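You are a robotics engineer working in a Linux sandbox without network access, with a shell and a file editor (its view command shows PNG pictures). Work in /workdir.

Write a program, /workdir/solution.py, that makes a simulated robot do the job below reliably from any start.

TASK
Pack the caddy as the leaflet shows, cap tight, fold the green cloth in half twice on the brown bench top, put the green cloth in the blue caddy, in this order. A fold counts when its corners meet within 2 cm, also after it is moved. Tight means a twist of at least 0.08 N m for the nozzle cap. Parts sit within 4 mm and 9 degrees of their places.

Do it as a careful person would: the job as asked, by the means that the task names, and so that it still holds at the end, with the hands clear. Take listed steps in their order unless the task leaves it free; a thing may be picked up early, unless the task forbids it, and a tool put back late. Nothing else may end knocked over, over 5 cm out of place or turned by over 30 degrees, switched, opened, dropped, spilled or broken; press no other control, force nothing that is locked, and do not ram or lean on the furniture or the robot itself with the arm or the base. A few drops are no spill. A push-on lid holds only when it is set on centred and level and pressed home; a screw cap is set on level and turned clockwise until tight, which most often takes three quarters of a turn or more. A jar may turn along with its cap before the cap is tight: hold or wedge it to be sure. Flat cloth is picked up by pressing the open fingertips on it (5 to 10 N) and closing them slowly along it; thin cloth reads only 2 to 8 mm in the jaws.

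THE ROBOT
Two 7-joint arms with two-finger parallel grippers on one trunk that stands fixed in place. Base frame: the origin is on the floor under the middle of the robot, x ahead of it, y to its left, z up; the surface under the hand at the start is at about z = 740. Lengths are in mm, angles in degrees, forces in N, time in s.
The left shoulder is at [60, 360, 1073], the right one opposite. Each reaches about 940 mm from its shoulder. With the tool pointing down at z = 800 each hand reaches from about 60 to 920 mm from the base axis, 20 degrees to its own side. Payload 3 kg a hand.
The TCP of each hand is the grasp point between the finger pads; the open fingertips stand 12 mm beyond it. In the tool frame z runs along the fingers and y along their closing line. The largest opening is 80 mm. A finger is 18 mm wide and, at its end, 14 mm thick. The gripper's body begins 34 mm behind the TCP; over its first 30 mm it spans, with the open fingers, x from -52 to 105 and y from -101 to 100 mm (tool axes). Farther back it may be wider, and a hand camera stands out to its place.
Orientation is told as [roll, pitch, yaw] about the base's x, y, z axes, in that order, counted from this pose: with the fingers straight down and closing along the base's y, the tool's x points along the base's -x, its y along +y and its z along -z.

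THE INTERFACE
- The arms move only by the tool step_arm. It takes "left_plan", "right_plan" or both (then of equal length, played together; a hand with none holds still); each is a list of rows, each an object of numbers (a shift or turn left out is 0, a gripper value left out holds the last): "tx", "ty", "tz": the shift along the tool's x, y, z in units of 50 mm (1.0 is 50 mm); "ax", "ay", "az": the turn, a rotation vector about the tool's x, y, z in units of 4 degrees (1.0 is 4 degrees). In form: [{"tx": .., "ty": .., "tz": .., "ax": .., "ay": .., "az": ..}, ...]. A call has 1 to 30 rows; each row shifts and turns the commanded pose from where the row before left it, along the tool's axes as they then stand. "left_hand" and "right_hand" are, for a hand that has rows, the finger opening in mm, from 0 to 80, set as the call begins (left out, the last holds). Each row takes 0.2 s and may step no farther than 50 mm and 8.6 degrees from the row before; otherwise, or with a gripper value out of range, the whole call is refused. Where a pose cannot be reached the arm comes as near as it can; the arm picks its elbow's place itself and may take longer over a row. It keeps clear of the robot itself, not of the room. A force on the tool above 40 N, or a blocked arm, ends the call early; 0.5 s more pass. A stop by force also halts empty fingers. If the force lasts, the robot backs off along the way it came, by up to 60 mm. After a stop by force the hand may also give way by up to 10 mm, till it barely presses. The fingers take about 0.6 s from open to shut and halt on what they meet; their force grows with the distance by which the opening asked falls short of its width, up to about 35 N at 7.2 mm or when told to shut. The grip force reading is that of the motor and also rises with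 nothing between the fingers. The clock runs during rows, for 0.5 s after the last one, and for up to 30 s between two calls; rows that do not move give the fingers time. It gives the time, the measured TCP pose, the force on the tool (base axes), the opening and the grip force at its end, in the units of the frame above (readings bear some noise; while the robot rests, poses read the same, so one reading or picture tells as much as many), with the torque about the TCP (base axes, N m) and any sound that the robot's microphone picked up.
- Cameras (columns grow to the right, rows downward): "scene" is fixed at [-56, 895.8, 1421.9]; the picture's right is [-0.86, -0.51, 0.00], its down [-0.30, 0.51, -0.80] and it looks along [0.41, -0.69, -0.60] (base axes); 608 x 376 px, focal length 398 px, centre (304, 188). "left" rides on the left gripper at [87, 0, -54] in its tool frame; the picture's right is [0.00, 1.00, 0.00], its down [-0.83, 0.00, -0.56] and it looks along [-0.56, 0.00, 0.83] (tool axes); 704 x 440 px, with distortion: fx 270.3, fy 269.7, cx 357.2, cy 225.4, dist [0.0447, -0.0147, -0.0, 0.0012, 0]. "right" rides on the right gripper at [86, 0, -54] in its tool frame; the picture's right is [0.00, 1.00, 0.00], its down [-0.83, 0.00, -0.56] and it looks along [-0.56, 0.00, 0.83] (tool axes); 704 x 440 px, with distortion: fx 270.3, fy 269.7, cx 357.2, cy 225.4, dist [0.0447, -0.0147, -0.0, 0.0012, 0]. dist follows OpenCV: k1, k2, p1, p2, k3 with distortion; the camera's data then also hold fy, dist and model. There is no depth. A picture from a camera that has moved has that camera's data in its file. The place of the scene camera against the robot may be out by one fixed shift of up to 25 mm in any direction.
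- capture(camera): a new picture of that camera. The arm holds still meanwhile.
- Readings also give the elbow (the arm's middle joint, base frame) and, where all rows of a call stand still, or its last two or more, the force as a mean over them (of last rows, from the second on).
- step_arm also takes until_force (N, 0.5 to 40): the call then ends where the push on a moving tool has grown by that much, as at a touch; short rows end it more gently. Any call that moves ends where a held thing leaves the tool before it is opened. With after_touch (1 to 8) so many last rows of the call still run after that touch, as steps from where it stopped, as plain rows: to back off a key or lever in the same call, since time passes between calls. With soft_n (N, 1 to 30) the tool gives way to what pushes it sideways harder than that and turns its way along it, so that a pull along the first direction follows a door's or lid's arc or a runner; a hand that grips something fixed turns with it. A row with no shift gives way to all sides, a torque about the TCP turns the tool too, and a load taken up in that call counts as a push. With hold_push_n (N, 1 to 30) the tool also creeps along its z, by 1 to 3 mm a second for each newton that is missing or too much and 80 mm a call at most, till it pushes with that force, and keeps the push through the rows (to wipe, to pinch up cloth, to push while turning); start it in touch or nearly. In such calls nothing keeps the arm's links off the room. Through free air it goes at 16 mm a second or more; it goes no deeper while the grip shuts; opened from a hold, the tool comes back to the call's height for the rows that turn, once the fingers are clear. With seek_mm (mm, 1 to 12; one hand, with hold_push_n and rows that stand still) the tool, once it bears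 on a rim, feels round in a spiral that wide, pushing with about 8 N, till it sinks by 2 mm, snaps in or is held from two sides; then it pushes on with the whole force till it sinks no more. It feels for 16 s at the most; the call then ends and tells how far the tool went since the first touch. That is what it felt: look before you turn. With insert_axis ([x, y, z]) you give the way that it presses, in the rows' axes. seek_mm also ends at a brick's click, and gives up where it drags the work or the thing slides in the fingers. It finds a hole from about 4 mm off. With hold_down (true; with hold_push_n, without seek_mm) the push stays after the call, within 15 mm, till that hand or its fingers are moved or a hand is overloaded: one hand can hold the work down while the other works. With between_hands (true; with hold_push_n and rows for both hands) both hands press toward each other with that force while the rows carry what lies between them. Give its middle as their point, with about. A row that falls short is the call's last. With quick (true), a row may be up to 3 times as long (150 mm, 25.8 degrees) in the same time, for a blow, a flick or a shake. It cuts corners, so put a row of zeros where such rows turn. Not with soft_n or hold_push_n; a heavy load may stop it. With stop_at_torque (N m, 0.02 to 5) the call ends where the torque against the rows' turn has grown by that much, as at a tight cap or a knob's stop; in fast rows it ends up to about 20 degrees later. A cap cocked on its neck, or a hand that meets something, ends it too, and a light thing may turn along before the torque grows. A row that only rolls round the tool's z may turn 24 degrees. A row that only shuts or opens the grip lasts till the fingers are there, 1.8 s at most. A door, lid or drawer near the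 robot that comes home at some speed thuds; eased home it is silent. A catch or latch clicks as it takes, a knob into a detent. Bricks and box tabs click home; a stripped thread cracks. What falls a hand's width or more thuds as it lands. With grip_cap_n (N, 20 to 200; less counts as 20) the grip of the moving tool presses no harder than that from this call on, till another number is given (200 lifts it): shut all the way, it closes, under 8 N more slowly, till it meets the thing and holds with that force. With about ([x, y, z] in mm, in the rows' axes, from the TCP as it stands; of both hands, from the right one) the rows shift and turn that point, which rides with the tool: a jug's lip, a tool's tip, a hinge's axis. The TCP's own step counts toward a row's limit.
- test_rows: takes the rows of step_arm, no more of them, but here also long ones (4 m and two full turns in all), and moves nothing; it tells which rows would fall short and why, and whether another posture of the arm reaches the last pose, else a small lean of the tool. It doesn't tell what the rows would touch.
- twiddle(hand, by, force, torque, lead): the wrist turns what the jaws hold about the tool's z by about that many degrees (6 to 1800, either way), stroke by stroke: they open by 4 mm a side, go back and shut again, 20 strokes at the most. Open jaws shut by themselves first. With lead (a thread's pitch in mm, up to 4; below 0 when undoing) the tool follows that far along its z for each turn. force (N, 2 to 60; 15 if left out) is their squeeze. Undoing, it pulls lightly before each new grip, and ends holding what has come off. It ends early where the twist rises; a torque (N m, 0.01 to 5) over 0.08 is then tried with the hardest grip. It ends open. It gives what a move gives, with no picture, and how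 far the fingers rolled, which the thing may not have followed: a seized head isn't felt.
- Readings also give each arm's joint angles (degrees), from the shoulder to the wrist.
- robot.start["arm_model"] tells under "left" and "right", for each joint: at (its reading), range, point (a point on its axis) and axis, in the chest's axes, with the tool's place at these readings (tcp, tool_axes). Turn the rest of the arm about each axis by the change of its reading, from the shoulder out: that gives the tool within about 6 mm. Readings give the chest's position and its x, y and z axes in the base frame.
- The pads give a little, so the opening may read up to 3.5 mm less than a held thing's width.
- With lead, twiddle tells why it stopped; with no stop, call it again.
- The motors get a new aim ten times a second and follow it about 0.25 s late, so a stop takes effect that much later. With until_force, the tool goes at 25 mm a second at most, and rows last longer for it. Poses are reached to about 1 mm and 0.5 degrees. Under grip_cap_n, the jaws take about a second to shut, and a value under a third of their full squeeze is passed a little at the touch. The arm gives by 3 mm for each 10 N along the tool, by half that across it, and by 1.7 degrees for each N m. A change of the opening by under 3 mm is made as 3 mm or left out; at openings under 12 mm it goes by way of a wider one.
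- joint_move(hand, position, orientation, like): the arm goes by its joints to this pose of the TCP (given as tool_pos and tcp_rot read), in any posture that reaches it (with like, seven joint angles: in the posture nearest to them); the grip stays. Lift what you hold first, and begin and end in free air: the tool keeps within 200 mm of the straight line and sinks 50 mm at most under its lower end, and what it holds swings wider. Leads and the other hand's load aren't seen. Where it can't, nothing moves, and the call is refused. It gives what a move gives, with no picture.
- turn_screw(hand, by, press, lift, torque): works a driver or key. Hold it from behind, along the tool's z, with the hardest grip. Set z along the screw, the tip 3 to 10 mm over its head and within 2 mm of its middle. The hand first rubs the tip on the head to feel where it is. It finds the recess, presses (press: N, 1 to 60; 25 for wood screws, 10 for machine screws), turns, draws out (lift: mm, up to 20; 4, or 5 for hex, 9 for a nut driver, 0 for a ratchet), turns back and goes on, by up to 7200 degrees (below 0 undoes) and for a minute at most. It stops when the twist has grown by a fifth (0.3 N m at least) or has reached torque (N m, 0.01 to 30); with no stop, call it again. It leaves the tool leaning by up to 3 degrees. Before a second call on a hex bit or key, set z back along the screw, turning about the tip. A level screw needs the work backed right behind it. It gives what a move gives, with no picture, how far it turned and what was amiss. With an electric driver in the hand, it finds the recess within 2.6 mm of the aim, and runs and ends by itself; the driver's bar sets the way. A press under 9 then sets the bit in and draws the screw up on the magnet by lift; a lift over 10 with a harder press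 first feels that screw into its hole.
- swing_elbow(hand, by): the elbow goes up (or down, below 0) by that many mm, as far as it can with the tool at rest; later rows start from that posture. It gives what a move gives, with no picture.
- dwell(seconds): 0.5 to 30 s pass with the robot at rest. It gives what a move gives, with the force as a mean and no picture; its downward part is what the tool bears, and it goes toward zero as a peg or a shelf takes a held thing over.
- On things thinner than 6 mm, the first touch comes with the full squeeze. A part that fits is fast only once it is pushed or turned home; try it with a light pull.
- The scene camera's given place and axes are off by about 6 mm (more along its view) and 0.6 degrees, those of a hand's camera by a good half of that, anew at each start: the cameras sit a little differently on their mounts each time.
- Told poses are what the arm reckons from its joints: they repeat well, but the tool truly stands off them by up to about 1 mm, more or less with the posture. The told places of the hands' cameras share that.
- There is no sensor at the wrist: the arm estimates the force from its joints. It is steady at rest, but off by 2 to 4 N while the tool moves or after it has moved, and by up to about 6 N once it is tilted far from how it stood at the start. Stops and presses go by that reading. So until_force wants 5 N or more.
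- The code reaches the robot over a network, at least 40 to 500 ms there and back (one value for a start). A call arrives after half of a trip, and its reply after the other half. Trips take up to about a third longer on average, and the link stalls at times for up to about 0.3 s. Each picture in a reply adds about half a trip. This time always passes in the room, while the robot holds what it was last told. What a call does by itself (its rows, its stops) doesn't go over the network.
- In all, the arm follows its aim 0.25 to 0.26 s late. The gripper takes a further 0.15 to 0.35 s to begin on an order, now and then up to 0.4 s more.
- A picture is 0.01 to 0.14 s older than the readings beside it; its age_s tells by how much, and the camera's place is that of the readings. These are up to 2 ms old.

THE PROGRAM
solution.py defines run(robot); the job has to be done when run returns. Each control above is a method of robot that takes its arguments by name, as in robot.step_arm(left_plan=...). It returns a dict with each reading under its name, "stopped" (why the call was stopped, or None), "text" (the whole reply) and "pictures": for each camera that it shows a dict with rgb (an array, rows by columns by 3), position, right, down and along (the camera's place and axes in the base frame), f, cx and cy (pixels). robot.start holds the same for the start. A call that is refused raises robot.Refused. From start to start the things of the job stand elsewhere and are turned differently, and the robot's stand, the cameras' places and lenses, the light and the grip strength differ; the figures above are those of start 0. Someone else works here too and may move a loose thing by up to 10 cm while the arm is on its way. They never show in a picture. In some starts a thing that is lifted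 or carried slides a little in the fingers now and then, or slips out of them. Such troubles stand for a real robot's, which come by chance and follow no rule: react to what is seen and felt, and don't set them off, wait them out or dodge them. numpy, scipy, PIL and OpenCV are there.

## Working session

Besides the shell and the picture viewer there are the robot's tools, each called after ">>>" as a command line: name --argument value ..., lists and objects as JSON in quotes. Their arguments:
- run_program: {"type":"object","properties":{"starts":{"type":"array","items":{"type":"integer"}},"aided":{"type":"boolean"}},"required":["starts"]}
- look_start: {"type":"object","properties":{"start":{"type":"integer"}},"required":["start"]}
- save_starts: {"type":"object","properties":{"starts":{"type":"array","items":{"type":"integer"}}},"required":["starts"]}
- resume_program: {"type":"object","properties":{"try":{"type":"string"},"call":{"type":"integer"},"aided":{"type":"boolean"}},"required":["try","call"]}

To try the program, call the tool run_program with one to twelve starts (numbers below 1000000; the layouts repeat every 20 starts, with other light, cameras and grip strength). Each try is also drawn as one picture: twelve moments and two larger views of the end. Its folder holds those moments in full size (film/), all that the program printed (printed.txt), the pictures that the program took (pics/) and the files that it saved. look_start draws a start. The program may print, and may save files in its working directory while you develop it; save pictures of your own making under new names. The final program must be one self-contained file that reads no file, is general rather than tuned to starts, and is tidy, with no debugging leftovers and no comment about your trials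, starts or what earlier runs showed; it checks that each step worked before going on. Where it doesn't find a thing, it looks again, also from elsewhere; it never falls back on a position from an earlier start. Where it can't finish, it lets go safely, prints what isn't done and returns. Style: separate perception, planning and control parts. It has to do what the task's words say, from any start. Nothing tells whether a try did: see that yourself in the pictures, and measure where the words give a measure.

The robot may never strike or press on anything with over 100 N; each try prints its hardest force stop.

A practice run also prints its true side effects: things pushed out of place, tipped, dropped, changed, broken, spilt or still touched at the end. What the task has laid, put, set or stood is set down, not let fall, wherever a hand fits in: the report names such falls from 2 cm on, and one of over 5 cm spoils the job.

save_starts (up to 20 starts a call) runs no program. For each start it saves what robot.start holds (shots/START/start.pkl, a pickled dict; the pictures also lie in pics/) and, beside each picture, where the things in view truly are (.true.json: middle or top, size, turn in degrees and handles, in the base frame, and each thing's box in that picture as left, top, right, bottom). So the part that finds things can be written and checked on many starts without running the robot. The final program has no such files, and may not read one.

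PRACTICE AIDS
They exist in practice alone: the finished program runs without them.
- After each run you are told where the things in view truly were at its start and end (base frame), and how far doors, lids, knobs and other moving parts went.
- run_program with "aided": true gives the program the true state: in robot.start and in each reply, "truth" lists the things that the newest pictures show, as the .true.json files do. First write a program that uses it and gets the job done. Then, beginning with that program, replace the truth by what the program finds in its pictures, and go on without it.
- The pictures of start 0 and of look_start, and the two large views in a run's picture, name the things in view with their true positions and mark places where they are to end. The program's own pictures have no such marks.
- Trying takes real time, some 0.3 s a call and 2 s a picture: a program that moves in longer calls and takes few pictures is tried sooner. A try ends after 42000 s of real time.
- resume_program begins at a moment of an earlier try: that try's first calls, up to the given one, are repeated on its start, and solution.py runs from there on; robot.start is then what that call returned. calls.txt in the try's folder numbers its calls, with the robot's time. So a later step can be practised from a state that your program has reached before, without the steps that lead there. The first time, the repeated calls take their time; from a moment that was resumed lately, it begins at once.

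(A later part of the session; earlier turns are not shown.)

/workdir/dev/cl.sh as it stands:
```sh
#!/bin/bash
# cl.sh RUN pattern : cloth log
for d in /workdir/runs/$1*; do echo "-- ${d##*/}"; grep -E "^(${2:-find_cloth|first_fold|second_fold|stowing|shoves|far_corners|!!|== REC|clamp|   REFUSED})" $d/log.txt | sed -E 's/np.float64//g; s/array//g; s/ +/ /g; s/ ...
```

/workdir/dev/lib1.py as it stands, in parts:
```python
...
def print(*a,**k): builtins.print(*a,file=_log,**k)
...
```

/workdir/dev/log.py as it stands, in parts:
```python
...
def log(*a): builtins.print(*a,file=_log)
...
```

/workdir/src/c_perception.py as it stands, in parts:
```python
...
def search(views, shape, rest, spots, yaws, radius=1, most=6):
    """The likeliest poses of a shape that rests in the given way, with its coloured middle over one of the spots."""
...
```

>>> run_program --starts '[620,627,634,623,624,629,630,626,625,632,635,621]' --aided true

```text
start 620: the program ran to its end; ended at 374 s after 169 calls; force stops 2, the hardest at 40 N; side effects: none; picture: runs/050_start620/film.png
truly, at the start (base frame, mm): square bottle middle [741.0, -323.0, 795.0], turned -169.0 degrees; round brush middle [453.0, -270.0, 808.0], turned -90.0 degrees; flat pencil middle [407.0, -270.0, 806.0], turned -90.0 degrees; clamp pad middle [301.0, -324.0, 770.0], turned -11.0 degrees; clamp pad middle [604.0, -280.0, 770.0], turned -74.0 degrees; nozzle cap middle [601.0, -163.0, 755.0], turned -84.0 degrees; green cloth middle [484.0, 323.0, 741.0], its own corners [[299.0, 512.0, 741.0], [262.0, 192.0, 741.0], [662.0, 142.0, 741.0], [698.0, 462.0, 741.0]], 100% lying open; brown bench top top [595.0, 135.0, 740.0], turned -90.0 degrees; blue caddy top [420.0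, -25.0, 746.0], turned -90.0 degrees; tip block middle [563.0, -390.0, 760.0], turned -90.0 degrees; root block middle [578.0, -465.0, 757.0], turned -90.0 degrees; green rib middle [371.0, -372.0, 761.0], turned -90.0 degrees; hinge bracket middle [548.0, -520.0, 754.0], turned -90.0 degrees; black rib middle [366.0, -409.0, 761.0], turned -90.0 degrees; red rib middle [377.0, -446.0, 761.0], turned -90.0 degrees; blue caddy middle [420.0, -60.0, 761.0], turned -90.0 degrees
truly, at the end (base frame, mm): square bottle middle [741.0, -323.0, 795.0], turned -169.0 degrees; round brush middle [453.0, -270.0, 808.0], turned -90.0 degrees; flat pencil middle [407.0, -270.0, 806.0], turned -90.0 degrees; clamp pad middle [301.0, -324.0, 770.0], turned -11.0 degrees; clamp pad middle [604.0, -280.0, 770.0], turned -74.0 degrees; nozzle cap middle [601.0, -163.0, 755.0], turned -84.0 degrees; green cloth middle [292.0, 389.0, 738.0], its own corners [[216.0, 463.0, 696.0], [224.0, 465.0, 692.0], [231.0, 468.0, 708.0], [233.0, 464.0, 710.0]], 22% lying open; brown bench top top [595.0, 135.0, 740.0], turned -90.0 degrees; blue caddy top [420.0, -25.0, 746.0], turned -90.0 degrees; tip block middle [563.0, -390.0, 760.0], turned -90.0 degrees; green rib middle [371.0, -372.0, 761.0], turned -90.0 degrees; black rib middle [366.0, -409.0, 761.0], turned -90.0 degrees; red rib middle [377.0, -446.0, 761.0], turned -90.0 degrees; blue caddy middle [420.0, -60.0, 761.0], turned -90.0 degrees; root block middle [578.0, -465.0, 757.0], turned -90.0 degrees; blue rib middle [369.0, -483.0, 761.0], turned -90.0 degrees
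Cloth: a pose was out of reach
Cloth: the cloth does not lie flat
Cloth: the cloth does not lie flat
gave up

start 627: the program ran to its end; ended at 253 s after 108 calls; force stops 0; side effects: none; picture: runs/050_start627/film.png
truly, at the start (base frame, mm): square bottle middle [681.0, -424.0, 795.0], turned -179.0 degrees; round brush middle [503.0, -420.0, 808.0], turned -90.0 degrees; flat pencil middle [457.0, -420.0, 806.0], turned -90.0 degrees; clamp pad middle [312.0, -386.0, 770.0], turned -76.0 degrees; clamp pad middle [664.0, -269.0, 770.0], turned 138.0 degrees; nozzle cap middle [662.0, -332.0, 755.0], turned -161.0 degrees; green cloth middle [566.0, 160.0, 741.0], its own corners [[352.0, 316.0, 741.0], [369.0, -5.0, 741.0], [771.0, 11.0, 741.0], [755.0, 332.0, 741.0]], 100% lying open; brown bench top top [645.0, -15.0, 740.0], turned -90.0 degrees; blue caddy top [470.0, -175.0, 746.0], turned -90.0 degrees; blue caddy middle [470.0, -210.0, 761.0], turned -90.0 degrees; tip block middle [613.0, -540.0, 760.0], turned -90.0 degrees; green rib middle [421.0, -522.0, 761.0], turned -90.0 degrees; black rib middle [416.0, -559.0, 761.0], turned -90.0 degrees; root block middle [628.0, -615.0, 757.0], turned -90.0 degrees; red rib middle [427.0, -596.0, 761.0], turned -90.0 degrees; leaflet middle [850.0, -230.0, 873.0], turned -89.0 degrees
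truly, at the end (base frame, mm): square bottle middle [681.0, -424.0, 795.0], turned -179.0 degrees; round brush middle [503.0, -420.0, 808.0], turned -90.0 degrees; flat pencil middle [457.0, -420.0, 806.0], turned -90.0 degrees; clamp pad middle [312.0, -386.0, 770.0], turned -76.0 degrees; clamp pad middle [664.0, -269.0, 770.0], turned 138.0 degrees; nozzle cap middle [662.0, -332.0, 755.0], turned -161.0 degrees; green cloth middle [469.0, -153.0, 752.0], its own corners [[389.0, -85.0, 752.0], [376.0, -89.0, 751.0], [374.0, -78.0, 749.0], [359.0, -81.0, 747.0]], 27% lying open; brown bench top top [645.0, -15.0, 740.0], turned -90.0 degrees; blue caddy top [470.0, -175.0, 746.0], turned -90.0 degrees; blue caddy middle [470.0, -210.0, 761.0], turned -90.0 degrees; hold-down bar middle [545.0, 693.0, 748.0], turned -90.0 degrees; iron weight middle [405.0, 525.0, 770.0], turned -90.0 degrees; long door block middle [361.0, 765.0, 746.0], turned -90.0 degrees; upright c-clamp middle [620.0, 498.0, 793.0], turned -90.0 degrees; bearer middle [361.0, 910.0, 750.0], turned 0.0 degrees; leaflet middle [850.0, -230.0, 873.0], turned -89.0 degrees
RESULT False 30.7

start 634: the program ran to its end; ended at 283 s after 112 calls; force stops 0; side effects: none; picture: runs/050_start634/film.png
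truly, at the start (base frame, mm): square bottle middle [821.0, -323.0, 795.0], turned -71.0 degrees; round brush middle [653.0, -370.0, 808.0], turned -90.0 degrees; flat pencil middle [607.0, -370.0, 806.0], turned -90.0 degrees; clamp pad middle [641.0, -409.0, 770.0], turned 3.0 degrees; clamp pad middle [469.0, -349.0, 770.0], turned 117.0 degrees; nozzle cap middle [748.0, -378.0, 755.0], turned -21.0 degrees; green cloth middle [668.0, 198.0, 741.0], its own corners [[478.0, 382.0, 741.0], [449.0, 62.0, 741.0], [850.0, 21.0, 741.0], [879.0, 342.0, 741.0]], 100% lying open; brown bench top top [795.0, 35.0, 740.0], turned -90.0 degrees; blue caddy top [620.0, -125.0, 746.0], turned -90.0 degrees; white rib middle [564.0, -620.0, 761.0], turned -90.0 degrees; yellow rib middle [574.0, -658.0, 761.0], turned -90.0 degrees; blue rib middle [569.0, -583.0, 761.0], turned -90.0 degrees; main spar middle [495.0, -900.0, 758.0], turned -90.0 degrees; red rib middle [576.0, -546.0, 761.0], turned -90.0 degrees; black rib middle [566.0, -509.0, 761.0], turned -90.0 degrees; hinge spar middle [539.0, -900.0, 758.0], turned -90.0 degrees
truly, at the end (base frame, mm): square bottle middle [821.0, -323.0, 795.0], turned -71.0 degrees; round brush middle [653.0, -370.0, 808.0], turned -90.0 degrees; flat pencil middle [607.0, -370.0, 806.0], turned -90.0 degrees; clamp pad middle [641.0, -409.0, 770.0], turned 3.0 degrees; clamp pad middle [469.0, -349.0, 770.0], turned 117.0 degrees; nozzle cap middle [748.0, -378.0, 755.0], turned -21.0 degrees; green cloth middle [619.0, -117.0, 751.0], its own corners [[529.0, -43.0, 754.0], [520.0, -42.0, 751.0], [522.0, -43.0, 748.0], [526.0, -42.0, 747.0]], 26% lying open; brown bench top top [795.0, 35.0, 740.0], turned -90.0 degrees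; blue caddy top [620.0, -125.0, 746.0], turned -90.0 degrees; blue caddy middle [620.0, -160.0, 761.0], turned -90.0 degrees; iron weight middle [555.0, 575.0, 770.0], turned -90.0 degrees; long door block middle [511.0, 815.0, 746.0], turned -90.0 degrees; star knob middle [655.0, 655.0, 750.0], turned -90.0 degrees; star knob middle [655.0, 580.0, 750.0], turned -90.0 degrees; clamp screw middle [787.0, 623.0, 831.0], turned -90.0 degrees; hold-down bar middle [695.0, 743.0, 748.0], turned -90.0 degrees
RESULT True 9.5

start 623: the program ran to its end; ended at 229 s after 95 calls; force stops 0; side effects: none; picture: runs/050_start623/film.png
truly, at the start (base frame, mm): square bottle middle [709.0, -182.0, 795.0], turned 178.0 degrees; round brush middle [553.0, -320.0, 808.0], turned -90.0 degrees; flat pencil middle [507.0, -320.0, 806.0], turned -90.0 degrees; clamp pad middle [523.0, -282.0, 770.0], turned 5.0 degrees; clamp pad middle [417.0, -320.0, 775.0], turned -90.0 degrees; nozzle cap middle [757.0, -294.0, 755.0], turned -111.0 degrees; green cloth middle [595.0, 295.0, 741.0], its own corners [[363.0, 421.0, 741.0], [421.0, 105.0, 741.0], [818.0, 174.0, 741.0], [759.0, 490.0, 741.0]], 100% lying open; brown bench top top [695.0, 85.0, 740.0], turned -90.0 degrees; blue caddy top [520.0, -75.0, 746.0], turned -90.0 degrees; tip block middle [663.0, -440.0, 760.0], turned -90.0 degrees; blue caddy middle [520.0, -110.0, 761.0], turned -90.0 degrees; green rib middle [471.0, -422.0, 761.0], turned -90.0 degrees; black rib middle [466.0, -459.0, 761.0], turned -90.0 degrees; root block middle [678.0, -515.0, 757.0], turned -90.0 degrees; red rib middle [477.0, -496.0, 761.0], turned -90.0 degrees; blue rib middle [469.0, -533.0, 761.0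], turned -90.0 degrees
truly, at the end (base frame, mm): square bottle middle [709.0, -182.0, 795.0], turned 178.0 degrees; round brush middle [553.0, -320.0, 808.0], turned -90.0 degrees; flat pencil middle [507.0, -320.0, 806.0], turned -90.0 degrees; clamp pad middle [523.0, -282.0, 770.0], turned 5.0 degrees; clamp pad middle [417.0, -320.0, 775.0], turned -90.0 degrees; nozzle cap middle [757.0, -294.0, 755.0], turned -111.0 degrees; green cloth middle [518.0, -69.0, 751.0], its own corners [[438.0, 14.0, 753.0], [423.0, 10.0, 751.0], [424.0, 8.0, 749.0], [423.0, 5.0, 747.0]], 26% lying open; brown bench top top [695.0, 85.0, 740.0], turned -90.0 degrees; blue caddy top [520.0, -75.0, 746.0], turned -90.0 degrees; clamp screw middle [687.0, 673.0, 831.0], turned -90.0 degrees; blue caddy middle [520.0, -110.0, 761.0], turned -90.0 degrees; iron weight middle [455.0, 625.0, 770.0], turned -90.0 degrees; clamp screw middle [687.0, 598.0, 831.0], turned -90.0 degrees; star knob middle [555.0, 630.0, 750.0], turned -90.0 degrees; upright c-clamp middle [670.0, 673.0, 793.0], turned -90.0 degrees; upright c-clamp middle [670.0, 598.0, 793.0], turned -90.0 degrees
RESULT True 18.5

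start 624: the program ran to its end; ended at 318 s after 139 calls; force stops 0; side effects: none; picture: runs/050_start624/film.png
truly, at the start (base frame, mm): square bottle middle [689.0, -250.0, 795.0], turned 81.0 degrees; round brush middle [503.0, -370.0, 808.0], turned -90.0 degrees; flat pencil middle [457.0, -370.0, 806.0], turned -90.0 degrees; clamp pad middle [427.0, -416.0, 770.0], turned -167.0 degrees; clamp pad middle [551.0, -407.0, 770.0], turned -173.0 degrees; nozzle cap middle [646.0, -338.0, 755.0], turned 26.0 degrees; green cloth middle [557.0, 244.0, 741.0], its own corners [[375.0, 436.0, 741.0], [333.0, 118.0, 741.0], [731.0, 60.0, 741.0], [774.0, 379.0, 741.0]], 100% lying open; brown bench top top [645.0, 35.0, 740.0], turned -90.0 degrees; blue caddy top [470.0, -125.0, 746.0], turned -90.0 degrees; blue caddy middle [470.0, -160.0, 761.0], turned -90.0 degrees; green rib middle [421.0, -472.0, 761.0], turned -90.0 degrees; black rib middle [416.0, -509.0, 761.0], turned -90.0 degrees; tip block middle [613.0, -490.0, 760.0], turned -90.0 degrees; red rib middle [427.0, -546.0, 761.0], turned -90.0 degrees; blue rib middle [419.0, -583.0, 761.0], turned -90.0 degrees
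truly, at the end (base frame, mm): square bottle middle [689.0, -250.0, 795.0], turned 81.0 degrees; round brush middle [503.0, -370.0, 808.0], turned -90.0 degrees; flat pencil middle [457.0, -370.0, 806.0], turned -90.0 degrees; clamp pad middle [427.0, -416.0, 770.0], turned -167.0 degrees; clamp pad middle [551.0, -407.0, 770.0], turned -173.0 degrees; nozzle cap middle [646.0, -338.0, 755.0], turned 26.0 degrees; green cloth middle [467.0, -105.0, 752.0], its own corners [[379.0, -44.0, 755.0], [367.0, -48.0, 750.0], [354.0, -53.0, 748.0], [355.0, -48.0, 747.0]], 27% lying open; brown bench top top [645.0, 35.0, 740.0], turned -90.0 degrees; blue caddy top [470.0, -125.0, 746.0], turned -90.0 degrees; blue caddy middle [470.0, -160.0, 761.0], turned -90.0 degrees; long door block middle [361.0, 815.0, 746.0], turned -90.0 degrees; bearer middle [361.0, 960.0, 750.0], turned 0.0 degrees
Cloth: the fingers did not close on all layers of the cloth's end
RESULT False 27.5

start 629: the program ran to its end; ended at 231 s after 98 calls; force stops 0; side effects: none; picture: runs/050_start629/film.png
truly, at the start (base frame, mm): square bottle middle [748.0, -346.0, 795.0], turned 155.0 degrees; round brush middle [553.0, -420.0, 808.0], turned -90.0 degrees; flat pencil middle [507.0, -420.0, 806.0], turned -90.0 degrees; clamp pad middle [674.0, -438.0, 770.0], turned 41.0 degrees; clamp pad middle [361.0, -397.0, 770.0], turned 22.0 degrees; nozzle cap middle [616.0, -399.0, 755.0], turned -90.0 degrees; green cloth middle [574.0, 139.0, 741.0], its own corners [[383.0, 322.0, 741.0], [356.0, 2.0, 741.0], [757.0, -37.0, 741.0], [784.0, 284.0, 741.0]], 100% lying open; brown bench top top [695.0, -15.0, 740.0], turned -90.0 degrees; blue caddy top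 [520.0, -175.0, 746.0], turned -90.0 degrees; white rib middle [464.0, -670.0, 761.0], turned -90.0 degrees; yellow rib middle [474.0, -707.0, 761.0], turned -90.0 degrees; blue rib middle [469.0, -633.0, 761.0], turned -90.0 degrees; red rib middle [477.0, -596.0, 761.0], turned -90.0 degrees; black rib middle [466.0, -559.0, 761.0], turned -90.0 degrees; green rib middle [471.0, -522.0, 761.0], turned -90.0 degrees; main spar middle [395.0, -950.0, 758.0], turned -90.0 degrees
truly, at the end (base frame, mm): square bottle middle [748.0, -346.0, 795.0], turned 155.0 degrees; round brush middle [553.0, -420.0, 808.0], turned -90.0 degrees; flat pencil middle [507.0, -420.0, 806.0], turned -90.0 degrees; clamp pad middle [674.0, -438.0, 770.0], turned 41.0 degrees; clamp pad middle [361.0, -397.0, 770.0], turned 22.0 degrees; nozzle cap middle [616.0, -399.0, 755.0], turned -90.0 degrees; green cloth middle [518.0, -169.0, 751.0], its own corners [[435.0, -92.0, 754.0], [424.0, -92.0, 750.0], [422.0, -95.0, 748.0], [420.0, -97.0, 747.0]], 26% lying open; brown bench top top [695.0, -15.0, 740.0], turned -90.0 degrees; blue caddy top [520.0, -175.0, 746.0], turned -90.0 degrees; locating dowel middle [411.0, 665.0, 765.0], turned -90.0 degrees; locating dowel middle [411.0, 620.0, 765.0], turned -90.0 degrees; blue caddy middle [520.0, -210.0, 761.0], turned -90.0 degrees; clamp screw middle [687.0, 573.0, 831.0], turned -90.0 degrees; star knob middle [555.0, 605.0, 750.0], turned -90.0 degrees; hold-down bar middle [595.0, 693.0, 748.0], turned -90.0 degrees; long door block middle [411.0, 765.0, 746.0], turned -90.0 degrees
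RESULT True 17.3

start 630: the program ran to its end; ended at 262 s after 96 calls; force stops 0; side effects: none; picture: runs/050_start630/film.png
truly, at the start (base frame, mm): square bottle middle [793.0, -409.0, 795.0], turned -164.0 degrees; round brush middle [603.0, -420.0, 808.0], turned -90.0 degrees; flat pencil middle [557.0, -420.0, 806.0], turned -90.0 degrees; clamp pad middle [431.0, -381.0, 770.0], turned 11.0 degrees; clamp pad middle [415.0, -442.0, 770.0], turned -144.0 degrees; nozzle cap middle [712.0, -468.0, 755.0], turned 66.0 degrees; green cloth middle [608.0, 156.0, 741.0], its own corners [[399.0, 318.0, 741.0], [406.0, -4.0, 741.0], [809.0, 1.0, 741.0], [801.0, 322.0, 741.0]], 100% lying open; brown bench top top [745.0, -15.0, 740.0], turned -90.0 degrees; blue caddy top [570.0, -175.0, 746.0], turned -90.0 degrees; blue caddy middle [570.0, -210.0, 761.0], turned -90.0 degrees; green rib middle [521.0, -522.0, 761.0], turned -90.0 degrees; black rib middle [516.0, -559.0, 761.0], turned -90.0 degrees; red rib middle [526.0, -596.0, 761.0], turned -90.0 degrees; blue rib middle [519.0, -633.0, 761.0], turned -90.0 degrees; tip block middle [712.0, -541.0, 760.0], turned -90.0 degrees
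truly, at the end (base frame, mm): square bottle middle [793.0, -409.0, 795.0], turned -164.0 degrees; round brush middle [603.0, -420.0, 808.0], turned -90.0 degrees; flat pencil middle [557.0, -420.0, 806.0], turned -90.0 degrees; clamp pad middle [431.0, -381.0, 770.0], turned 11.0 degrees; clamp pad middle [415.0, -442.0, 770.0], turned -144.0 degrees; nozzle cap middle [712.0, -468.0, 755.0], turned 66.0 degrees; green cloth middle [570.0, -174.0, 751.0], its own corners [[473.0, -96.0, 752.0], [474.0, -93.0, 750.0], [477.0, -100.0, 749.0], [478.0, -102.0, 747.0]], 26% lying open; brown bench top top [745.0, -15.0, 740.0], turned -90.0 degrees; blue caddy top [570.0, -175.0, 746.0], turned -90.0 degrees; blue caddy middle [570.0, -210.0, 761.0], turned -90.0 degrees; iron weight middle [505.0, 525.0, 770.0], turned -90.0 degrees; star knob middle [605.0, 605.0, 750.0], turned -90.0 degrees; hold-down bar middle [645.0, 693.0, 748.0], turned -90.0 degrees; clamp screw middle [737.0, 573.0, 831.0], turned -90.0 degrees; star knob middle [605.0, 530.0, 750.0], turned -90.0 degrees; upright c-clamp middle [721.0, 573.0, 793.0], turned -90.0 degrees
RESULT True 10.3

start 626: the program ran to its end; ended at 255 s after 107 calls; force stops 0; side effects: none; picture: runs/050_start626/film.png
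truly, at the start (base frame, mm): square bottle middle [671.0, -266.0, 795.0], turned 62.0 degrees; round brush middle [553.0, -270.0, 808.0], turned -90.0 degrees; flat pencil middle [507.0, -270.0, 806.0], turned -90.0 degrees; clamp pad middle [760.0, -288.0, 770.0], turned -23.0 degrees; clamp pad middle [562.0, -349.0, 746.0], turned 22.0 degrees; nozzle cap middle [749.0, -201.0, 755.0], turned -135.0 degrees; green cloth middle [571.0, 364.0, 741.0], its own corners [[386.0, 553.0, 741.0], [349.0, 234.0, 741.0], [748.0, 183.0, 741.0], [785.0, 502.0, 741.0]], 100% lying open; brown bench top top [695.0, 135.0, 740.0], turned -90.0 degrees; blue caddy top [520.0, -25.0, 746.0], turned -90.0 degrees; hinge spar middle [439.0, -800.0, 758.0], turned -90.0 degrees; main spar middle [395.0, -800.0, 758.0], turned -90.0 degrees; yellow rib middle [474.0, -557.0, 761.0], turned -90.0 degrees; white rib middle [464.0, -520.0, 761.0], turned -90.0 degrees; blue rib middle [469.0, -483.0, 761.0], turned -90.0 degrees; hinge bracket middle [648.0, -566.0, 754.0], turned -90.0 degrees; red rib middle [477.0, -446.0, 761.0], turned -90.0 degrees
truly, at the end (base frame, mm): square bottle middle [671.0, -266.0, 795.0], turned 62.0 degrees; round brush middle [553.0, -270.0, 808.0], turned -90.0 degrees; flat pencil middle [507.0, -270.0, 806.0], turned -90.0 degrees; clamp pad middle [760.0, -288.0, 770.0], turned -23.0 degrees; clamp pad middle [562.0, -349.0, 746.0], turned 22.0 degrees; nozzle cap middle [749.0, -201.0, 755.0], turned -135.0 degrees; green cloth middle [522.0, -20.0, 751.0], its own corners [[430.0, 65.0, 752.0], [424.0, 65.0, 750.0], [435.0, 59.0, 749.0], [437.0, 58.0, 747.0]], 27% lying open; brown bench top top [695.0, 135.0, 740.0], turned -90.0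 degrees; blue caddy top [520.0, -25.0, 746.0], turned -90.0 degrees; iron weight middle [455.0, 675.0, 770.0], turned -90.0 degrees; clamp screw middle [687.0, 648.0, 831.0], turned -90.0 degrees; clamp screw middle [687.0, 723.0, 831.0], turned -90.0 degrees; blue caddy middle [520.0, -60.0, 761.0], turned -90.0 degrees; star knob middle [555.0, 680.0, 750.0], turned -90.0 degrees; star knob middle [555.0, 755.0, 750.0], turned -90.0 degrees; upright c-clamp middle [670.0, 648.0, 793.0], turned -90.0 degrees
RESULT True 15.1

start 625: the program ran to its end; ended at 216 s after 95 calls; force stops 0; side effects: none; picture: runs/050_start625/film.png
truly, at the start (base frame, mm): square bottle middle [686.0, -365.0, 795.0], turned -167.0 degrees; round brush middle [553.0, -370.0, 808.0], turned -90.0 degrees; flat pencil middle [507.0, -370.0, 806.0], turned -90.0 degrees; clamp pad middle [735.0, -254.0, 770.0], turned 56.0 degrees; clamp pad middle [360.0, -321.0, 770.0], turned -119.0 degrees; nozzle cap middle [609.0, -365.0, 755.0], turned -21.0 degrees; green cloth middle [602.0, 249.0, 741.0], its own corners [[360.0, 354.0, 741.0], [446.0, 44.0, 741.0], [835.0, 148.0, 741.0], [748.0, 458.0, 741.0]], 100% lying open; brown bench top top [695.0, 35.0, 740.0], turned -90.0 degrees; blue caddy top [520.0, -125.0, 746.0], turned -90.0 degrees; green rib middle [471.0, -472.0, 761.0], turned -90.0 degrees; black rib middle [466.0, -509.0, 761.0], turned -90.0 degrees; tip block middle [662.0, -491.0, 760.0], turned -90.0 degrees; red rib middle [476.0, -546.0, 761.0], turned -90.0 degrees; blue rib middle [469.0, -583.0, 761.0], turned -90.0 degrees; blue caddy middle [520.0, -160.0, 761.0], turned -90.0 degrees; root block middle [678.0, -565.0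, 757.0], turned -90.0 degrees
truly, at the end (base frame, mm): square bottle middle [686.0, -365.0, 795.0], turned -167.0 degrees; round brush middle [553.0, -370.0, 808.0], turned -90.0 degrees; flat pencil middle [507.0, -370.0, 806.0], turned -90.0 degrees; clamp pad middle [735.0, -254.0, 770.0], turned 56.0 degrees; clamp pad middle [360.0, -321.0, 770.0], turned -119.0 degrees; green cloth middle [517.0, -116.0, 752.0], its own corners [[431.0, -44.0, 754.0], [418.0, -44.0, 750.0], [419.0, -46.0, 749.0], [410.0, -48.0, 747.0]], 27% lying open; brown bench top top [695.0, 35.0, 740.0], turned -90.0 degrees; blue caddy top [520.0, -125.0, 746.0], turned -90.0 degrees; locating dowel middle [411.0, 670.0, 765.0], turned -90.0 degrees; locating dowel middle [411.0, 715.0, 765.0], turned -90.0 degrees; blue caddy middle [520.0, -160.0, 761.0], turned -90.0 degrees; star knob middle [555.0, 655.0, 750.0], turned -90.0 degrees; iron weight middle [455.0, 575.0, 770.0], turned -90.0 degrees; clamp screw middle [687.0, 548.0, 831.0], turned -90.0 degrees; upright c-clamp middle [671.0, 623.0, 793.0], turned -90.0 degrees; star knob middle [555.0, 580.0, 750.0], turned -90.0 degrees
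RESULT True 22.5

start 632: the program ran to its end; ended at 279 s after 107 calls; force stops 0; side effects: none; picture: runs/050_start632/film.png
truly, at the start (base frame, mm): square bottle middle [652.0, -299.0, 795.0], turned 121.0 degrees; round brush middle [503.0, -320.0, 808.0], turned -90.0 degrees; flat pencil middle [457.0, -320.0, 806.0], turned -90.0 degrees; clamp pad middle [412.0, -320.0, 775.0], turned -90.0 degrees; clamp pad middle [367.0, -320.0, 775.0], turned -90.0 degrees; nozzle cap middle [657.0, -206.0, 755.0], turned -156.0 degrees; green cloth middle [537.0, 325.0, 741.0], its own corners [[354.0, 515.0, 741.0], [314.0, 196.0, 741.0], [713.0, 142.0, 741.0], [752.0, 461.0, 741.0]], 100% lying open; brown bench top top [645.0, 85.0, 740.0], turned -90.0 degrees; blue caddy top [470.0, -75.0, 746.0], turned -90.0 degrees; blue caddy middle [470.0, -110.0, 761.0], turned -90.0 degrees; green rib middle [421.0, -422.0, 761.0], turned -90.0 degrees; tip block middle [612.0, -441.0, 760.0], turned -90.0 degrees; black rib middle [416.0, -459.0, 761.0], turned -90.0 degrees; red rib middle [426.0, -496.0, 761.0], turned -90.0 degrees; root block middle [628.0, -515.0, 757.0], turned -90.0 degrees; blue rib middle [419.0, -533.0, 761.0], turned -90.0 degrees
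truly, at the end (base frame, mm): square bottle middle [652.0, -299.0, 795.0], turned 121.0 degrees; round brush middle [503.0, -320.0, 808.0], turned -90.0 degrees; flat pencil middle [457.0, -320.0, 806.0], turned -90.0 degrees; clamp pad middle [412.0, -320.0, 775.0], turned -90.0 degrees; clamp pad middle [367.0, -320.0, 775.0], turned -90.0 degrees; nozzle cap middle [657.0, -206.0, 755.0], turned -156.0 degrees; green cloth middle [472.0, -63.0, 751.0], its own corners [[381.0, 3.0, 755.0], [373.0, 7.0, 751.0], [369.0, 4.0, 749.0], [364.0, 2.0, 747.0]], 27% lying open; brown bench top top [645.0, 85.0, 740.0], turned -90.0 degrees; blue caddy top [470.0, -75.0, 746.0], turned -90.0 degrees; clamp screw middle [637.0, 673.0, 831.0], turned -90.0 degrees; clamp screw middle [637.0, 598.0, 831.0], turned -90.0 degrees; upright c-clamp middle [621.0, 673.0, 793.0], turned -90.0 degrees; star knob middle [505.0, 705.0, 750.0], turned -90.0 degrees; blue caddy middle [470.0, -110.0, 761.0], turned -90.0 degrees; upright c-clamp middle [621.0, 598.0, 793.0], turned -90.0 degrees; star knob middle [505.0, 630.0, 750.0], turned -90.0 degrees
RESULT False 18.8

start 635: the program ran to its end; ended at 257 s after 104 calls; force stops 0; side effects: none; picture: runs/050_start635/film.png
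truly, at the start (base frame, mm): square bottle middle [729.0, -273.0, 795.0], turned 113.0 degrees; round brush middle [603.0, -270.0, 808.0], turned -90.0 degrees; flat pencil middle [557.0, -270.0, 806.0], turned -90.0 degrees; clamp pad middle [422.0, -254.0, 770.0], turned -122.0 degrees; clamp pad middle [461.0, -320.0, 770.0], turned -52.0 degrees; nozzle cap middle [793.0, -132.0, 755.0], turned 25.0 degrees; green cloth middle [622.0, 318.0, 741.0], its own corners [[439.0, 509.0, 741.0], [398.0, 190.0, 741.0], [797.0, 135.0, 741.0], [838.0, 454.0, 741.0]], 100% lying open; brown bench top top [745.0, 135.0, 740.0], turned -90.0 degrees; blue caddy top [570.0, -25.0, 746.0], turned -90.0 degrees; blue caddy middle [570.0, -60.0, 761.0], turned -90.0 degrees; green rib middle [521.0, -372.0, 761.0], turned -90.0 degrees; black rib middle [516.0, -409.0, 761.0], turned -90.0 degrees; tip block middle [713.0, -390.0, 760.0], turned -90.0 degrees; red rib middle [527.0, -446.0, 761.0], turned -90.0 degrees; blue rib middle [519.0, -483.0, 761.0], turned -90.0 degrees; clamp screw middle [737.0, 648.0, 831.0], turned -90.0 degrees
truly, at the end (base frame, mm): square bottle middle [729.0, -273.0, 795.0], turned 113.0 degrees; round brush middle [603.0, -270.0, 808.0], turned -90.0 degrees; flat pencil middle [557.0, -270.0, 806.0], turned -90.0 degrees; clamp pad middle [422.0, -254.0, 770.0], turned -122.0 degrees; clamp pad middle [461.0, -320.0, 770.0], turned -52.0 degrees; nozzle cap middle [793.0, -132.0, 755.0], turned 25.0 degrees; green cloth middle [570.0, -26.0, 751.0], its own corners [[473.0, 52.0, 752.0], [470.0, 53.0, 750.0], [478.0, 47.0, 749.0], [478.0, 46.0, 747.0]], 26% lying open; brown bench top top [745.0, 135.0, 740.0], turned -90.0 degrees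; blue caddy top [570.0, -25.0, 746.0], turned -90.0 degrees; blue caddy middle [570.0, -60.0, 761.0], turned -90.0 degrees; clamp screw middle [737.0, 648.0, 831.0], turned -90.0 degrees; clamp screw middle [737.0, 723.0, 831.0], turned -90.0 degrees; upright c-clamp middle [720.0, 648.0, 793.0], turned -90.0 degrees; upright c-clamp middle [720.0, 723.0, 793.0], turned -90.0 degrees; hold-down bar middle [645.0, 843.0, 748.0], turned -90.0 degrees; green rib middle [521.0, -372.0, 761.0], turned -90.0 degrees
RESULT True 11.0

start 621: the program ran to its end; ended at 256 s after 114 calls; force stops 0; side effects: none; picture: runs/050_start621/film.png
truly, at the start (base frame, mm): square bottle middle [778.0, -301.0, 795.0], turned -111.0 degrees; round brush middle [603.0, -320.0, 808.0], turned -90.0 degrees; flat pencil middle [557.0, -320.0, 806.0], turned -90.0 degrees; clamp pad middle [699.0, -323.0, 770.0], turned 32.0 degrees; clamp pad middle [458.0, -361.0, 770.0], turned -160.0 degrees; nozzle cap middle [801.0, -199.0, 755.0], turned -70.0 degrees; green cloth middle [635.0, 307.0, 741.0], its own corners [[418.0, 459.0, 741.0], [441.0, 138.0, 741.0], [843.0, 162.0, 741.0], [820.0, 483.0, 741.0]], 100% lying open; brown bench top top [745.0, 85.0, 740.0], turned -90.0 degrees; blue caddy top [570.0, -75.0, 746.0], turned -90.0 degrees; green rib middle [521.0, -422.0, 761.0], turned -90.0 degrees; black rib middle [516.0, -459.0, 761.0], turned -90.0 degrees; red rib middle [527.0, -496.0, 761.0], turned -90.0 degrees; tip block middle [713.0, -440.0, 760.0], turned -90.0 degrees; blue rib middle [519.0, -533.0, 761.0], turned -90.0 degrees; root block middle [728.0, -515.0, 757.0], turned -90.0 degrees; white rib middle [514.0, -570.0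, 761.0], turned -90.0 degrees
truly, at the end (base frame, mm): square bottle middle [778.0, -301.0, 795.0], turned -111.0 degrees; round brush middle [603.0, -320.0, 808.0], turned -90.0 degrees; flat pencil middle [557.0, -320.0, 806.0], turned -90.0 degrees; clamp pad middle [699.0, -323.0, 770.0], turned 32.0 degrees; clamp pad middle [458.0, -361.0, 770.0], turned -160.0 degrees; nozzle cap middle [801.0, -199.0, 755.0], turned -70.0 degrees; green cloth middle [569.0, -76.0, 751.0], its own corners [[481.0, 5.0, 753.0], [466.0, 3.0, 753.0], [480.0, -1.0, 748.0], [482.0, -3.0, 747.0]], 26% lying open; brown bench top top [745.0, 85.0, 740.0], turned -90.0 degrees; blue caddy top [570.0, -75.0, 746.0], turned -90.0 degrees; blue caddy middle [570.0, -110.0, 761.0], turned -90.0 degrees; iron weight middle [505.0, 625.0, 770.0], turned -90.0 degrees; star knob middle [605.0, 630.0, 750.0], turned -90.0 degrees; clamp screw middle [737.0, 673.0, 831.0], turned -90.0 degrees; clamp screw middle [737.0, 598.0, 831.0], turned -90.0 degrees; upright c-clamp middle [720.0, 673.0, 793.0], turned -90.0 degrees; upright c-clamp middle [720.0, 598.0, 793.0], turned -90.0 degrees
RESULT True 18.1
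```

```bash
cd /workdir; cat > dev/stl.sh <<'EOF'
#!/bin/bash
# stl.sh RUN : corner offsets at: landing, after fold 2, at the clamp, before release, end
for d in /workdir/runs/$1*; do python3 - $d <<'P'
import sys,re
L=open(sys.argv[1]+'/log.txt').read().split('\n'); S=[l for l in L if l.startswith('ST ')]
def last(tag,k=-1):
    s=[l for l in S if l.split()[1]==tag]
    return re.sub(r'\s+','',s[k].split('] ',1)[1].rsplit(' ',1)[0])[1:-1]+' '+s[k].split()[-1] if s else '-'
def l1(tag,k): 
    s=[l for l in S if l.split()[1]==tag]; return [int(v) for v in re.findall(r'-?\d+',s[k].split('L1')[1])[:2]] if s else [0,0]
a,b=l1('step>fold_strip',0),l1('step>fold_strip',-1)
f2=[l for l in L if l.startswith('second_fold')]; lean=re.findall(r',-(\d+)\)',f2[-1]) if f2 else ''
print(sys.argv[1].split('start')[1],*lean,'drag',b[0]-a[0],b[1]-a[1],'F2',last('step>fold_strip'),'| CL',last('clamp>grip'),'w',*[re.search(r'\[(.*?)\]',l).group(1).replace(', ','/') for l in L if l.startswith('clamp w')],'| END',last('stow>play'),'sh',sum(l.startswith('shoves') for l in L))
P
done
EOF
chmod +x dev/stl.sh; dev/stl.sh 050; W=210 dev/cl.sh 050_start620 'find_cloth|second_fold|stowing|shoves|clamp|!!' 's/ full [0-9.]+//; s/ err .* own/ own/' | tail -14; grep -n "40 N\|limit\|out of reach" runs/050_start620/log.txt | cut -c1-330
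```

```text
620 drag 16 0 F2 [6,-4,1],[18,5,13],[23,-5,1] 23.6 | CL - w 2.6/2.6 | END - sh 8
621 drag 8 -1 F2 [7,-2,1],[14,-1,6],[23,-5,6] 24.3 | CL [-8,2,1],[-16,3,5],[-24,8,4] 25.6 w 2.7/2.4 3.9/3.9 | END [-2,2,1],[-1,8,6],[-16,6,6] 18.1 sh 4
623 drag 14 -6 F2 [4,-4,2],[6,-6,3],[-5,-4,5] 11.4 | CL [-5,4,3],[-7,6,5],[1,7,5] 10.5 w 2.5/2.5 4.2/4.2 | END [1,3,2],[0,5,4],[15,9,6] 18.5 sh 2
624 drag 14 4 F2 [6,-1,2],[-9,2,8],[3,-2,3] 16.4 | CL [-6,3,3],[6,1,3],[-3,4,4] 12.2 w 2.7/2.7 3.8/4.4 | END [-1,-5,1],[24,4,8],[12,0,3] 27.5 sh 4
625 drag 10 4 F2 [6,-1,2],[12,-3,3],[4,2,5] 12.7 | CL [-6,1,2],[-11,3,4],[-4,0,3] 12.1 w 2.7/2.7 4.7/4.3 | END [9,2,2],[8,4,3],[21,4,7] 22.5 sh 2
626 drag 5 1 F2 [7,-1,1],[20,-8,1],[16,-2,5] 21.6 | CL [-8,0,0],[-23,6,3],[-19,2,4] 24.0 w 2.9/2.6 4.5/4.2 | END [-2,1,2],[-13,7,3],[-7,7,5] 15.1 sh 3
627 drag 11 2 F2 [5,-1,2],[12,11,3],[2,11,9] 16.6 | CL [-5,1,1],[-13,-11,-1],[-4,-9,-1] 17.1 w 2.8/2.8 3.8/4.2 | END [15,3,2],[17,-8,4],[30,-4,5] 30.7 sh 3
629 drag 11 -6 F2 [7,-2,2],[9,-3,3],[5,2,5] 9.9 | CL [-7,1,1],[-9,2,3],[-4,-1,3] 9.7 w 2.8/2.5 4.3/4.3 | END [2,2,1],[4,5,3],[15,5,7] 17.3 sh 2
630 drag 12 0 F2 [6,-2,1],[14,-8,3],[16,0,3] 16.4 | CL [-6,3,1],[-14,10,5],[-17,5,5] 18.4 w 2.7/2.7 4.2/4.2 | END [-1,2,2],[-4,9,3],[-5,6,5] 10.3 sh 2
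632 drag 21 9 F2 [6,1,2],[-3,-1,11],[5,-3,3] 12.9 | CL [-7,0,1],[1,3,4],[-6,5,4] 9.1 w 2.7/2.5 4.0/4.2 | END [5,2,2],[17,1,8],[9,5,4] 18.8 sh 3
634 drag 6 0 F2 [11,2,0],[12,9,8],[17,4,4] 17.9 | CL [-11,-2,0],[-14,-9,0],[-18,-4,1] 18.5 w 2.9/2.6 4.2/4.2 | END [-4,-1,1],[3,-1,7],[-6,0,4] 9.5 sh 3
635 drag 10 1 F2 [6,-1,1],[17,-9,2],[12,-3,4] 19.3 | CL [-7,1,1],[-18,9,5],[-17,4,5] 20.7 w 2.7/2.7 4.2/4.2 | END [0,1,2],[-8,7,3],[-5,6,5] 11.0 sh 3
find_cloth size [203 165] centre [525 388] head -179.8 own [[424,459,754],[420,467,741],[437,467,742],[443,464,741]] SPREAD 23.6 [[23,-3,0],[17,0,1],[4,-8,13]] 
shoves c30 left (-89,0)->(-90,0) to [525 317 0] -180 
find_cloth size [202.5 164.6] centre [524.7 317.3] head -179.3 own [[424,388,754],[420,396,741],[437,396,742],[443,393,741]] SPREAD 23.6 [[23,-3,0],[17,0,1],[4,-8,13]] 
shoves c15 right (90,18)->(90,18) to [307 387 0] 180 
find_cloth size [183.4 165.1] centre [311.8 392.1] head 178.7 own [[211,463,725],[217,470,714],[227,471,728],[231,467,730]] SPREAD 21.5 [[-6,-7,11],[10,1,14],[14,-3,16]] 
!! clamp OutOfReach a pose was out of reach
find_cloth size [178.5 164.4] centre [313.3 392.3] head 179.2 own [[210,464,722],[215,467,715],[227,471,728],[231,467,729]] SPREAD 22.3 [[-5,-3,7],[12,4,13],[16,0,14]] 
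shoves c10 right (89,0)->(89,0) to [301 390 0] 180 
find_cloth size [173.5 165 ] centre [312.8 392.5] head 179.9 own [[209,465,717],[215,467,710],[226,470,724],[229,467,727]] SPREAD 22.4 [[-6,-2,7],[11,3,14],[14,0,17]] 
shoves c10 right (89,0)->(90,0) to [298 389 0] -180 
find_cloth size [165.8 165 ] centre [309.9 389.4] head 179.6 own [[210,462,708],[217,465,703],[226,467,717],[229,464,720]] SPREAD 22.6 [[-7,-3,5],[9,2,14],[12,-1,17]] 
shoves c10 right (89,0)->(90,0) to [294 389 0] -180 
find_cloth size [153.6 164.5] centre [309.7 390 ] head 179.9 own [[216,463,696],[224,465,692],[231,468,708],[233,464,710]] 
find_cloth size [153.1 164.9] centre [309.5 390.1] head 179.9 own [[216,463,696],[224,465,692],[231,468,708],[233,464,710]] 
160:   #118 step_ t265(1346) play  r [214.9, 314.0, 748.8] [70.1, -0.1, -3.9] F[0.2, 0.3, -0.9] w78.3 q[60, 51, 15, 105, 164, 43, -95] l [222.5, 454.0, 746.3] [-70.1, 0.2, 8.6] F[-0.1, 2.6, 3.1] w77.9 q[-17, 44, -35, 148, 58, 86, -108] ["right hand out of reach, approached as far as the arm can: row 4 (row 4: the arm would meet 
162:!! clamp OutOfReach a pose was out of reach
166:   #120 step_ t267(1364) withdraw  r [215.1, 313.9, 748.8] [70.1, -0.1, -3.9] F[0.1, 0.2, -0.5] w60.3 q[60, 51, 15, 105, 164, 43, -95] ["right hand out of reach, approached as far as the arm can: row 1 (row 1: the arm would meet the robot's body; short by 30.0 mm and 0.0 degrees)"]
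170:   #122 step_ t272(1397) withdraw  r [233.6, 313.8, 783.5] [71.2, 2.4, -7.5] F[-2.5, 2.2, -0.8] w60.3 q[58, 47, 16, 108, 166, 42, -93] ['stopped in row 4 (right hand): the force on the tool passed its limit at 40 N (the readings are from after the stop); the commanded pose is now the measured one']
171:   #123 step_ t273(1405) withdraw  r [233.5, 313.7, 783.5] [71.1, 2.8, -7.4] F[-3.5, 2.2, 0.4] w60.3 q[58, 47, 16, 108, 166, 42, -92] ['right hand out of reach, approached as far as the arm can: row 1 (row 1: joint 5 at its end (1 is at the shoulder); short by 30.0 mm and 1.0 degrees)']
172:   #124 joint t274(1416) enter  r [241.3, 310.3, 799.9] [73.3, 5.7, -8.6] F[0.4, 1.6, -0.4] w60.3 q[56, 45, 17, 110, 165, 44, -89] ['stopped (right hand): the force on the tool passed its limit at 40 N (the readings are from after the stop); the commanded pose is now the measured one']
```

```bash
cd /workdir && for s in 627 625 632 624 629 623 634 630 635; do python3 - $s <<'P'
import sys,re
L=open('/workdir/runs/050_start%s/log.txt'%sys.argv[1]).read().split('\n'); i=max(k for k,l in enumerate(L) if l.startswith('ST stow>grip'))
f=lambda l:re.sub(r'\s+','',l.split('L1')[1].rsplit(' ',1)[0])
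m=re.search(r' l (\[.*?\]) (\[.*?\]) F(\[.*?\])',L[i-3]); print(sys.argv[1],'l',m.group(1),m.group(2).split(',')[1],'F',m.group(3),'\n    ',f(L[i-2]),f(L[i]),f(L[i+2]))
P
done; python3 - <<'P'
import re,glob,numpy as np
print('run  tcpR-L1  tcpL-tcpR  hemtrue  -> L2 L3 L4')
for d in sorted(glob.glob('/workdir/runs/0[45][90]_start*')):
    if '040' in d: continue
    L=open(d+'/log.txt').read().split('\n'); g=[k for k,l in enumerate(L) if l.startswith('ST fold_strip>grip')]
    if not g: continue
    i=g[0]; num=lambda s:np.array([float(v) for v in re.findall(r'-?\d+\.?\d*',s)])
    r=num(re.search(r' r (\[.*?\])',L[i-1]).group(1)); l=num(re.search(r' l (\[.*?\])',L[i-1]).group(1)); a=num(L[i].split('L1')[1]); e=num([x for x in L if x.startswith('ST step>fold_strip')][-1].split('L1')[1])
    c=[k for k,x in enumerate(L) if x.startswith('clamp w')][0]; o=np.array(eval(L[c].split('own ')[1].rsplit(' [',1)[0])); o=o[np.argsort(o[:,0])][:2]; t=num(re.search(r' r (\[.*?\])',[x for x in L[:c] if ' grip ' in x][-1]).group(1))
    fc=[x for x in L if x.startswith('far_corners')][-1]; fr=num(fc.split("'right': array(")[1].split(')')[0]); fo=np.array(eval(fc.split('own ')[1].rsplit(' [',1)[0])); fo=fo[np.argsort(fo[:,2])][:2]
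    print(d[-12:].replace('_start',' '),(r-a[:3])[:2].round(),round(l[0]-r[0]),'hem',(t[0]-o[:,0]).round(),'ins',(t[1]-o[:,1]).round(),'ferr',(fr-fo[fo[:,0].argmax()])[:2].round(),'->',e[3:5],e[6:8],e[9:11],'| d-tcp %.0f y %.0f'%((e[6]+e[9])/2-(r-a[:3])[0],(e[7]+e[10])/2-(r-a[:3])[1]))
P
```

```text
627 l [411.0, -98.4, 783.9]  45.1 F [-1.0, -6.2, -0.3] 
     [410,-88,791][[1,-1,4],[1,-15,3],[2,-9,-3]] [405,-84,781][[2,3,1],[8,-8,2],[3,-1,-10]] [359,-81,747][[15,3,2],[17,-8,4],[30,-4,5]]
625 l [457.5, -59.6, 780.6]  50.3 F [2.3, -8.7, 2.0] 
     [456,-49,788][[1,1,3],[1,2,9],[2,2,1]] [450,-49,782][[2,2,2],[4,4,6],[5,2,-2]] [410,-48,747][[9,2,2],[8,4,3],[21,4,7]]
632 l [408.7, -13.1, 786.5]  50.6 F [2.9, -8.4, 2.2] 
     [407,-1,793][[0,1,3],[3,7,-2],[1,5,5]] [401,-3,786][[1,2,3],[7,1,2],[4,6,3]] [364,2,747][[5,2,2],[17,1,8],[9,5,4]]
624 l [408.8, -60.0, 787.4]  50.7 F [0.1, -5.9, -0.3] 
     [407,-57,802][[1,3,3],[3,7,-6],[2,5,3]] [405,-61,796][[3,-2,6],[6,9,-7],[5,3,0]] [355,-48,747][[-1,-5,1],[24,4,8],[12,0,3]]
629 l [458.7, -109.6, 780.2]  50.7 F [4.2, -10.9, 2.4] 
     [457,-101,790][[1,-1,4],[2,0,6],[3,-1,1]] [452,-100,781][[2,2,2],[4,5,4],[5,4,-1]] [420,-97,747][[2,2,1],[4,5,3],[15,5,7]]
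623 l [457.8, -10.6, 780.5]  50.6 F [-2.2, -9.5, -0.3] 
     [457,-8,791][[0,2,5],[1,4,8],[2,10,2]] [452,-1,781][[1,3,4],[4,7,6],[5,13,-5]] [423,5,747][[1,3,2],[0,5,4],[15,9,6]]
634 l [560.3, -59.0, 784.7]  50.3 F [0.6, -5.4, -0.5] 
     [559,-44,788][[1,-6,7],[2,-14,6],[1,-11,12]] [555,-46,781][[2,-5,9],[10,-7,12],[5,-6,15]] [526,-42,747][[-4,-1,1],[3,-1,7],[-6,0,4]]
630 l [508.3, -114.7, 785.2]  50.9 F [3.4, -10.9, 3.6] 
     [507,-104,785][[1,2,6],[2,6,15],[2,-3,16]] [502,-107,778][[2,1,6],[2,8,14],[14,0,21]] [478,-102,747][[-1,2,2],[-4,9,3],[-5,6,5]]
635 l [510.3, 38.1, 783.4]  50.5 F [1.3, -10.8, 0.0] 
     [509,48,782][[0,1,6],[0,3,18],[2,-3,15]] [504,40,780][[2,0,5],[4,7,16],[10,8,15]] [478,46,747][[0,1,2],[-8,7,3],[-5,6,5]]
run  tcpR-L1  tcpL-tcpR  hemtrue  -> L2 L3 L4
049 564 [-44.  24.] 1 hem [ 1. -5.] ins [ 7. 12.] ferr [ 0. -3.] -> [7. 1.] [ 4. 11.] [-12.   7.] | d-tcp 40 y -16
049 566 [-55.  29.] 18 hem [8. 2.] ins [10. 14.] ferr [ 1. -2.] -> [ 5. -3.] [6. 4.] [-2.  7.] | d-tcp 57 y -24
049 569 [-59.  22.] 16 hem [8. 2.] ins [10. 16.] ferr [ 1. -3.] -> [ 6. -2.] [-1.  3.] [-11.   7.] | d-tcp 53 y -16
049 570 [-62.  18.] 19 hem [7. 0.] ins [10. 15.] ferr [ 1. -4.] -> [6. 1.] [-1.  6.] [-6. 11.] | d-tcp 59 y -10
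049 585 [-39.  22.] 15 hem [18. 13.] ins [ 7. 11.] ferr [ 1. -3.] -> [ 4. -4.] [20.  0.] [11.  0.] | d-tcp 55 y -22
049 592 [-48.  13.] 7 hem [7. 2.] ins [10. 15.] ferr [ 2. -4.] -> [ 5. -3.] [11.  1.] [1. 2.] | d-tcp 54 y -12
049 595 [-40.  30.] 10 hem [16. 12.] ins [1. 9.] ferr [ 2. -2.] -> [12.  0.] [18. 10.] [5. 7.] | d-tcp 51 y -22
049 597 [-40.  32.] 23 hem [18. 12.] ins [-0.  9.] ferr [1. 0.] -> [13.  1.] [21. 13.] [ 6. 14.] | d-tcp 54 y -18
049 603 [-43.  21.] 15 hem [7. 3.] ins [13. 17.] ferr [ 3. -2.] -> [ 4. -2.] [5. 2.] [-13.   0.] | d-tcp 39 y -20
049 607 [-25.  35.] 24 hem [ 3. -5.] ins [ 8. 15.] ferr [ 4. -1.] -> [ 6. -4.] [20. 13.] [12. 20.] | d-tcp 41 y -19
049 614 [-48.  17.] 3 hem [9. 4.] ins [ 8. 13.] ferr [ 1. -4.] -> [7. 0.] [11.  2.] [15. 11.] | d-tcp 61 y -10
050 620 [-35.  15.] 4 hem [ 8. -8.] ins [10. -8.] ferr [ 2. -3.] -> [ 6. -4.] [18.  5.] [23. -5.] | d-tcp 56 y -15
050 621 [-34.  19.] 13 hem [16. 13.] ins [ 4. 14.] ferr [ 1. -3.] -> [ 7. -2.] [14. -1.] [23. -5.] | d-tcp 52 y -22
050 623 [-42.  25.] 19 hem [12.  6.] ins [12. 16.] ferr [ 3. -2.] -> [ 4. -4.] [ 6. -6.] [-5. -4.] | d-tcp 42 y -30
050 624 [-44.  16.] 17 hem [4. 4.] ins [ 5. 14.] ferr [ 1. -1.] -> [ 6. -1.] [-9.  2.] [ 3. -2.] | d-tcp 41 y -16
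050 625 [-39.  15.] 17 hem [11.  5.] ins [11. 16.] ferr [ 1. -1.] -> [ 6. -1.] [12. -3.] [4. 2.] | d-tcp 47 y -15
050 626 [-36.  18.] 18 hem [13.  9.] ins [ 6. 12.] ferr [ 0. -2.] -> [ 7. -1.] [20. -8.] [16. -2.] | d-tcp 54 y -23
050 627 [-38.  19.] 17 hem [8. 4.] ins [ 9. 14.] ferr [ 2. -1.] -> [ 5. -1.] [12. 11.] [ 2. 11.] | d-tcp 46 y -8
050 629 [-38.  28.] 19 hem [11.  4.] ins [12. 16.] ferr [ 2. -1.] -> [ 7. -2.] [ 9. -3.] [5. 2.] | d-tcp 45 y -28
050 630 [-44.  15.] 16 hem [10.  5.] ins [ 5. 13.] ferr [ 1. -4.] -> [ 6. -2.] [14. -8.] [16.  0.] | d-tcp 59 y -19
050 632 [-47.  12.] 12 hem [4. 2.] ins [ 6. 15.] ferr [ 2. -4.] -> [6. 1.] [-3. -1.] [ 5. -3.] | d-tcp 48 y -14
050 634 [-29.  22.] 14 hem [14. 13.] ins [12.  5.] ferr [ 2. -2.] -> [11.  2.] [12.  9.] [17.  4.] | d-tcp 43 y -16
050 635 [-36.  17.] 12 hem [12.  8.] ins [ 8. 15.] ferr [ 1. -3.] -> [ 6. -1.] [17. -9.] [12. -3.] | d-tcp 50 y -23
```

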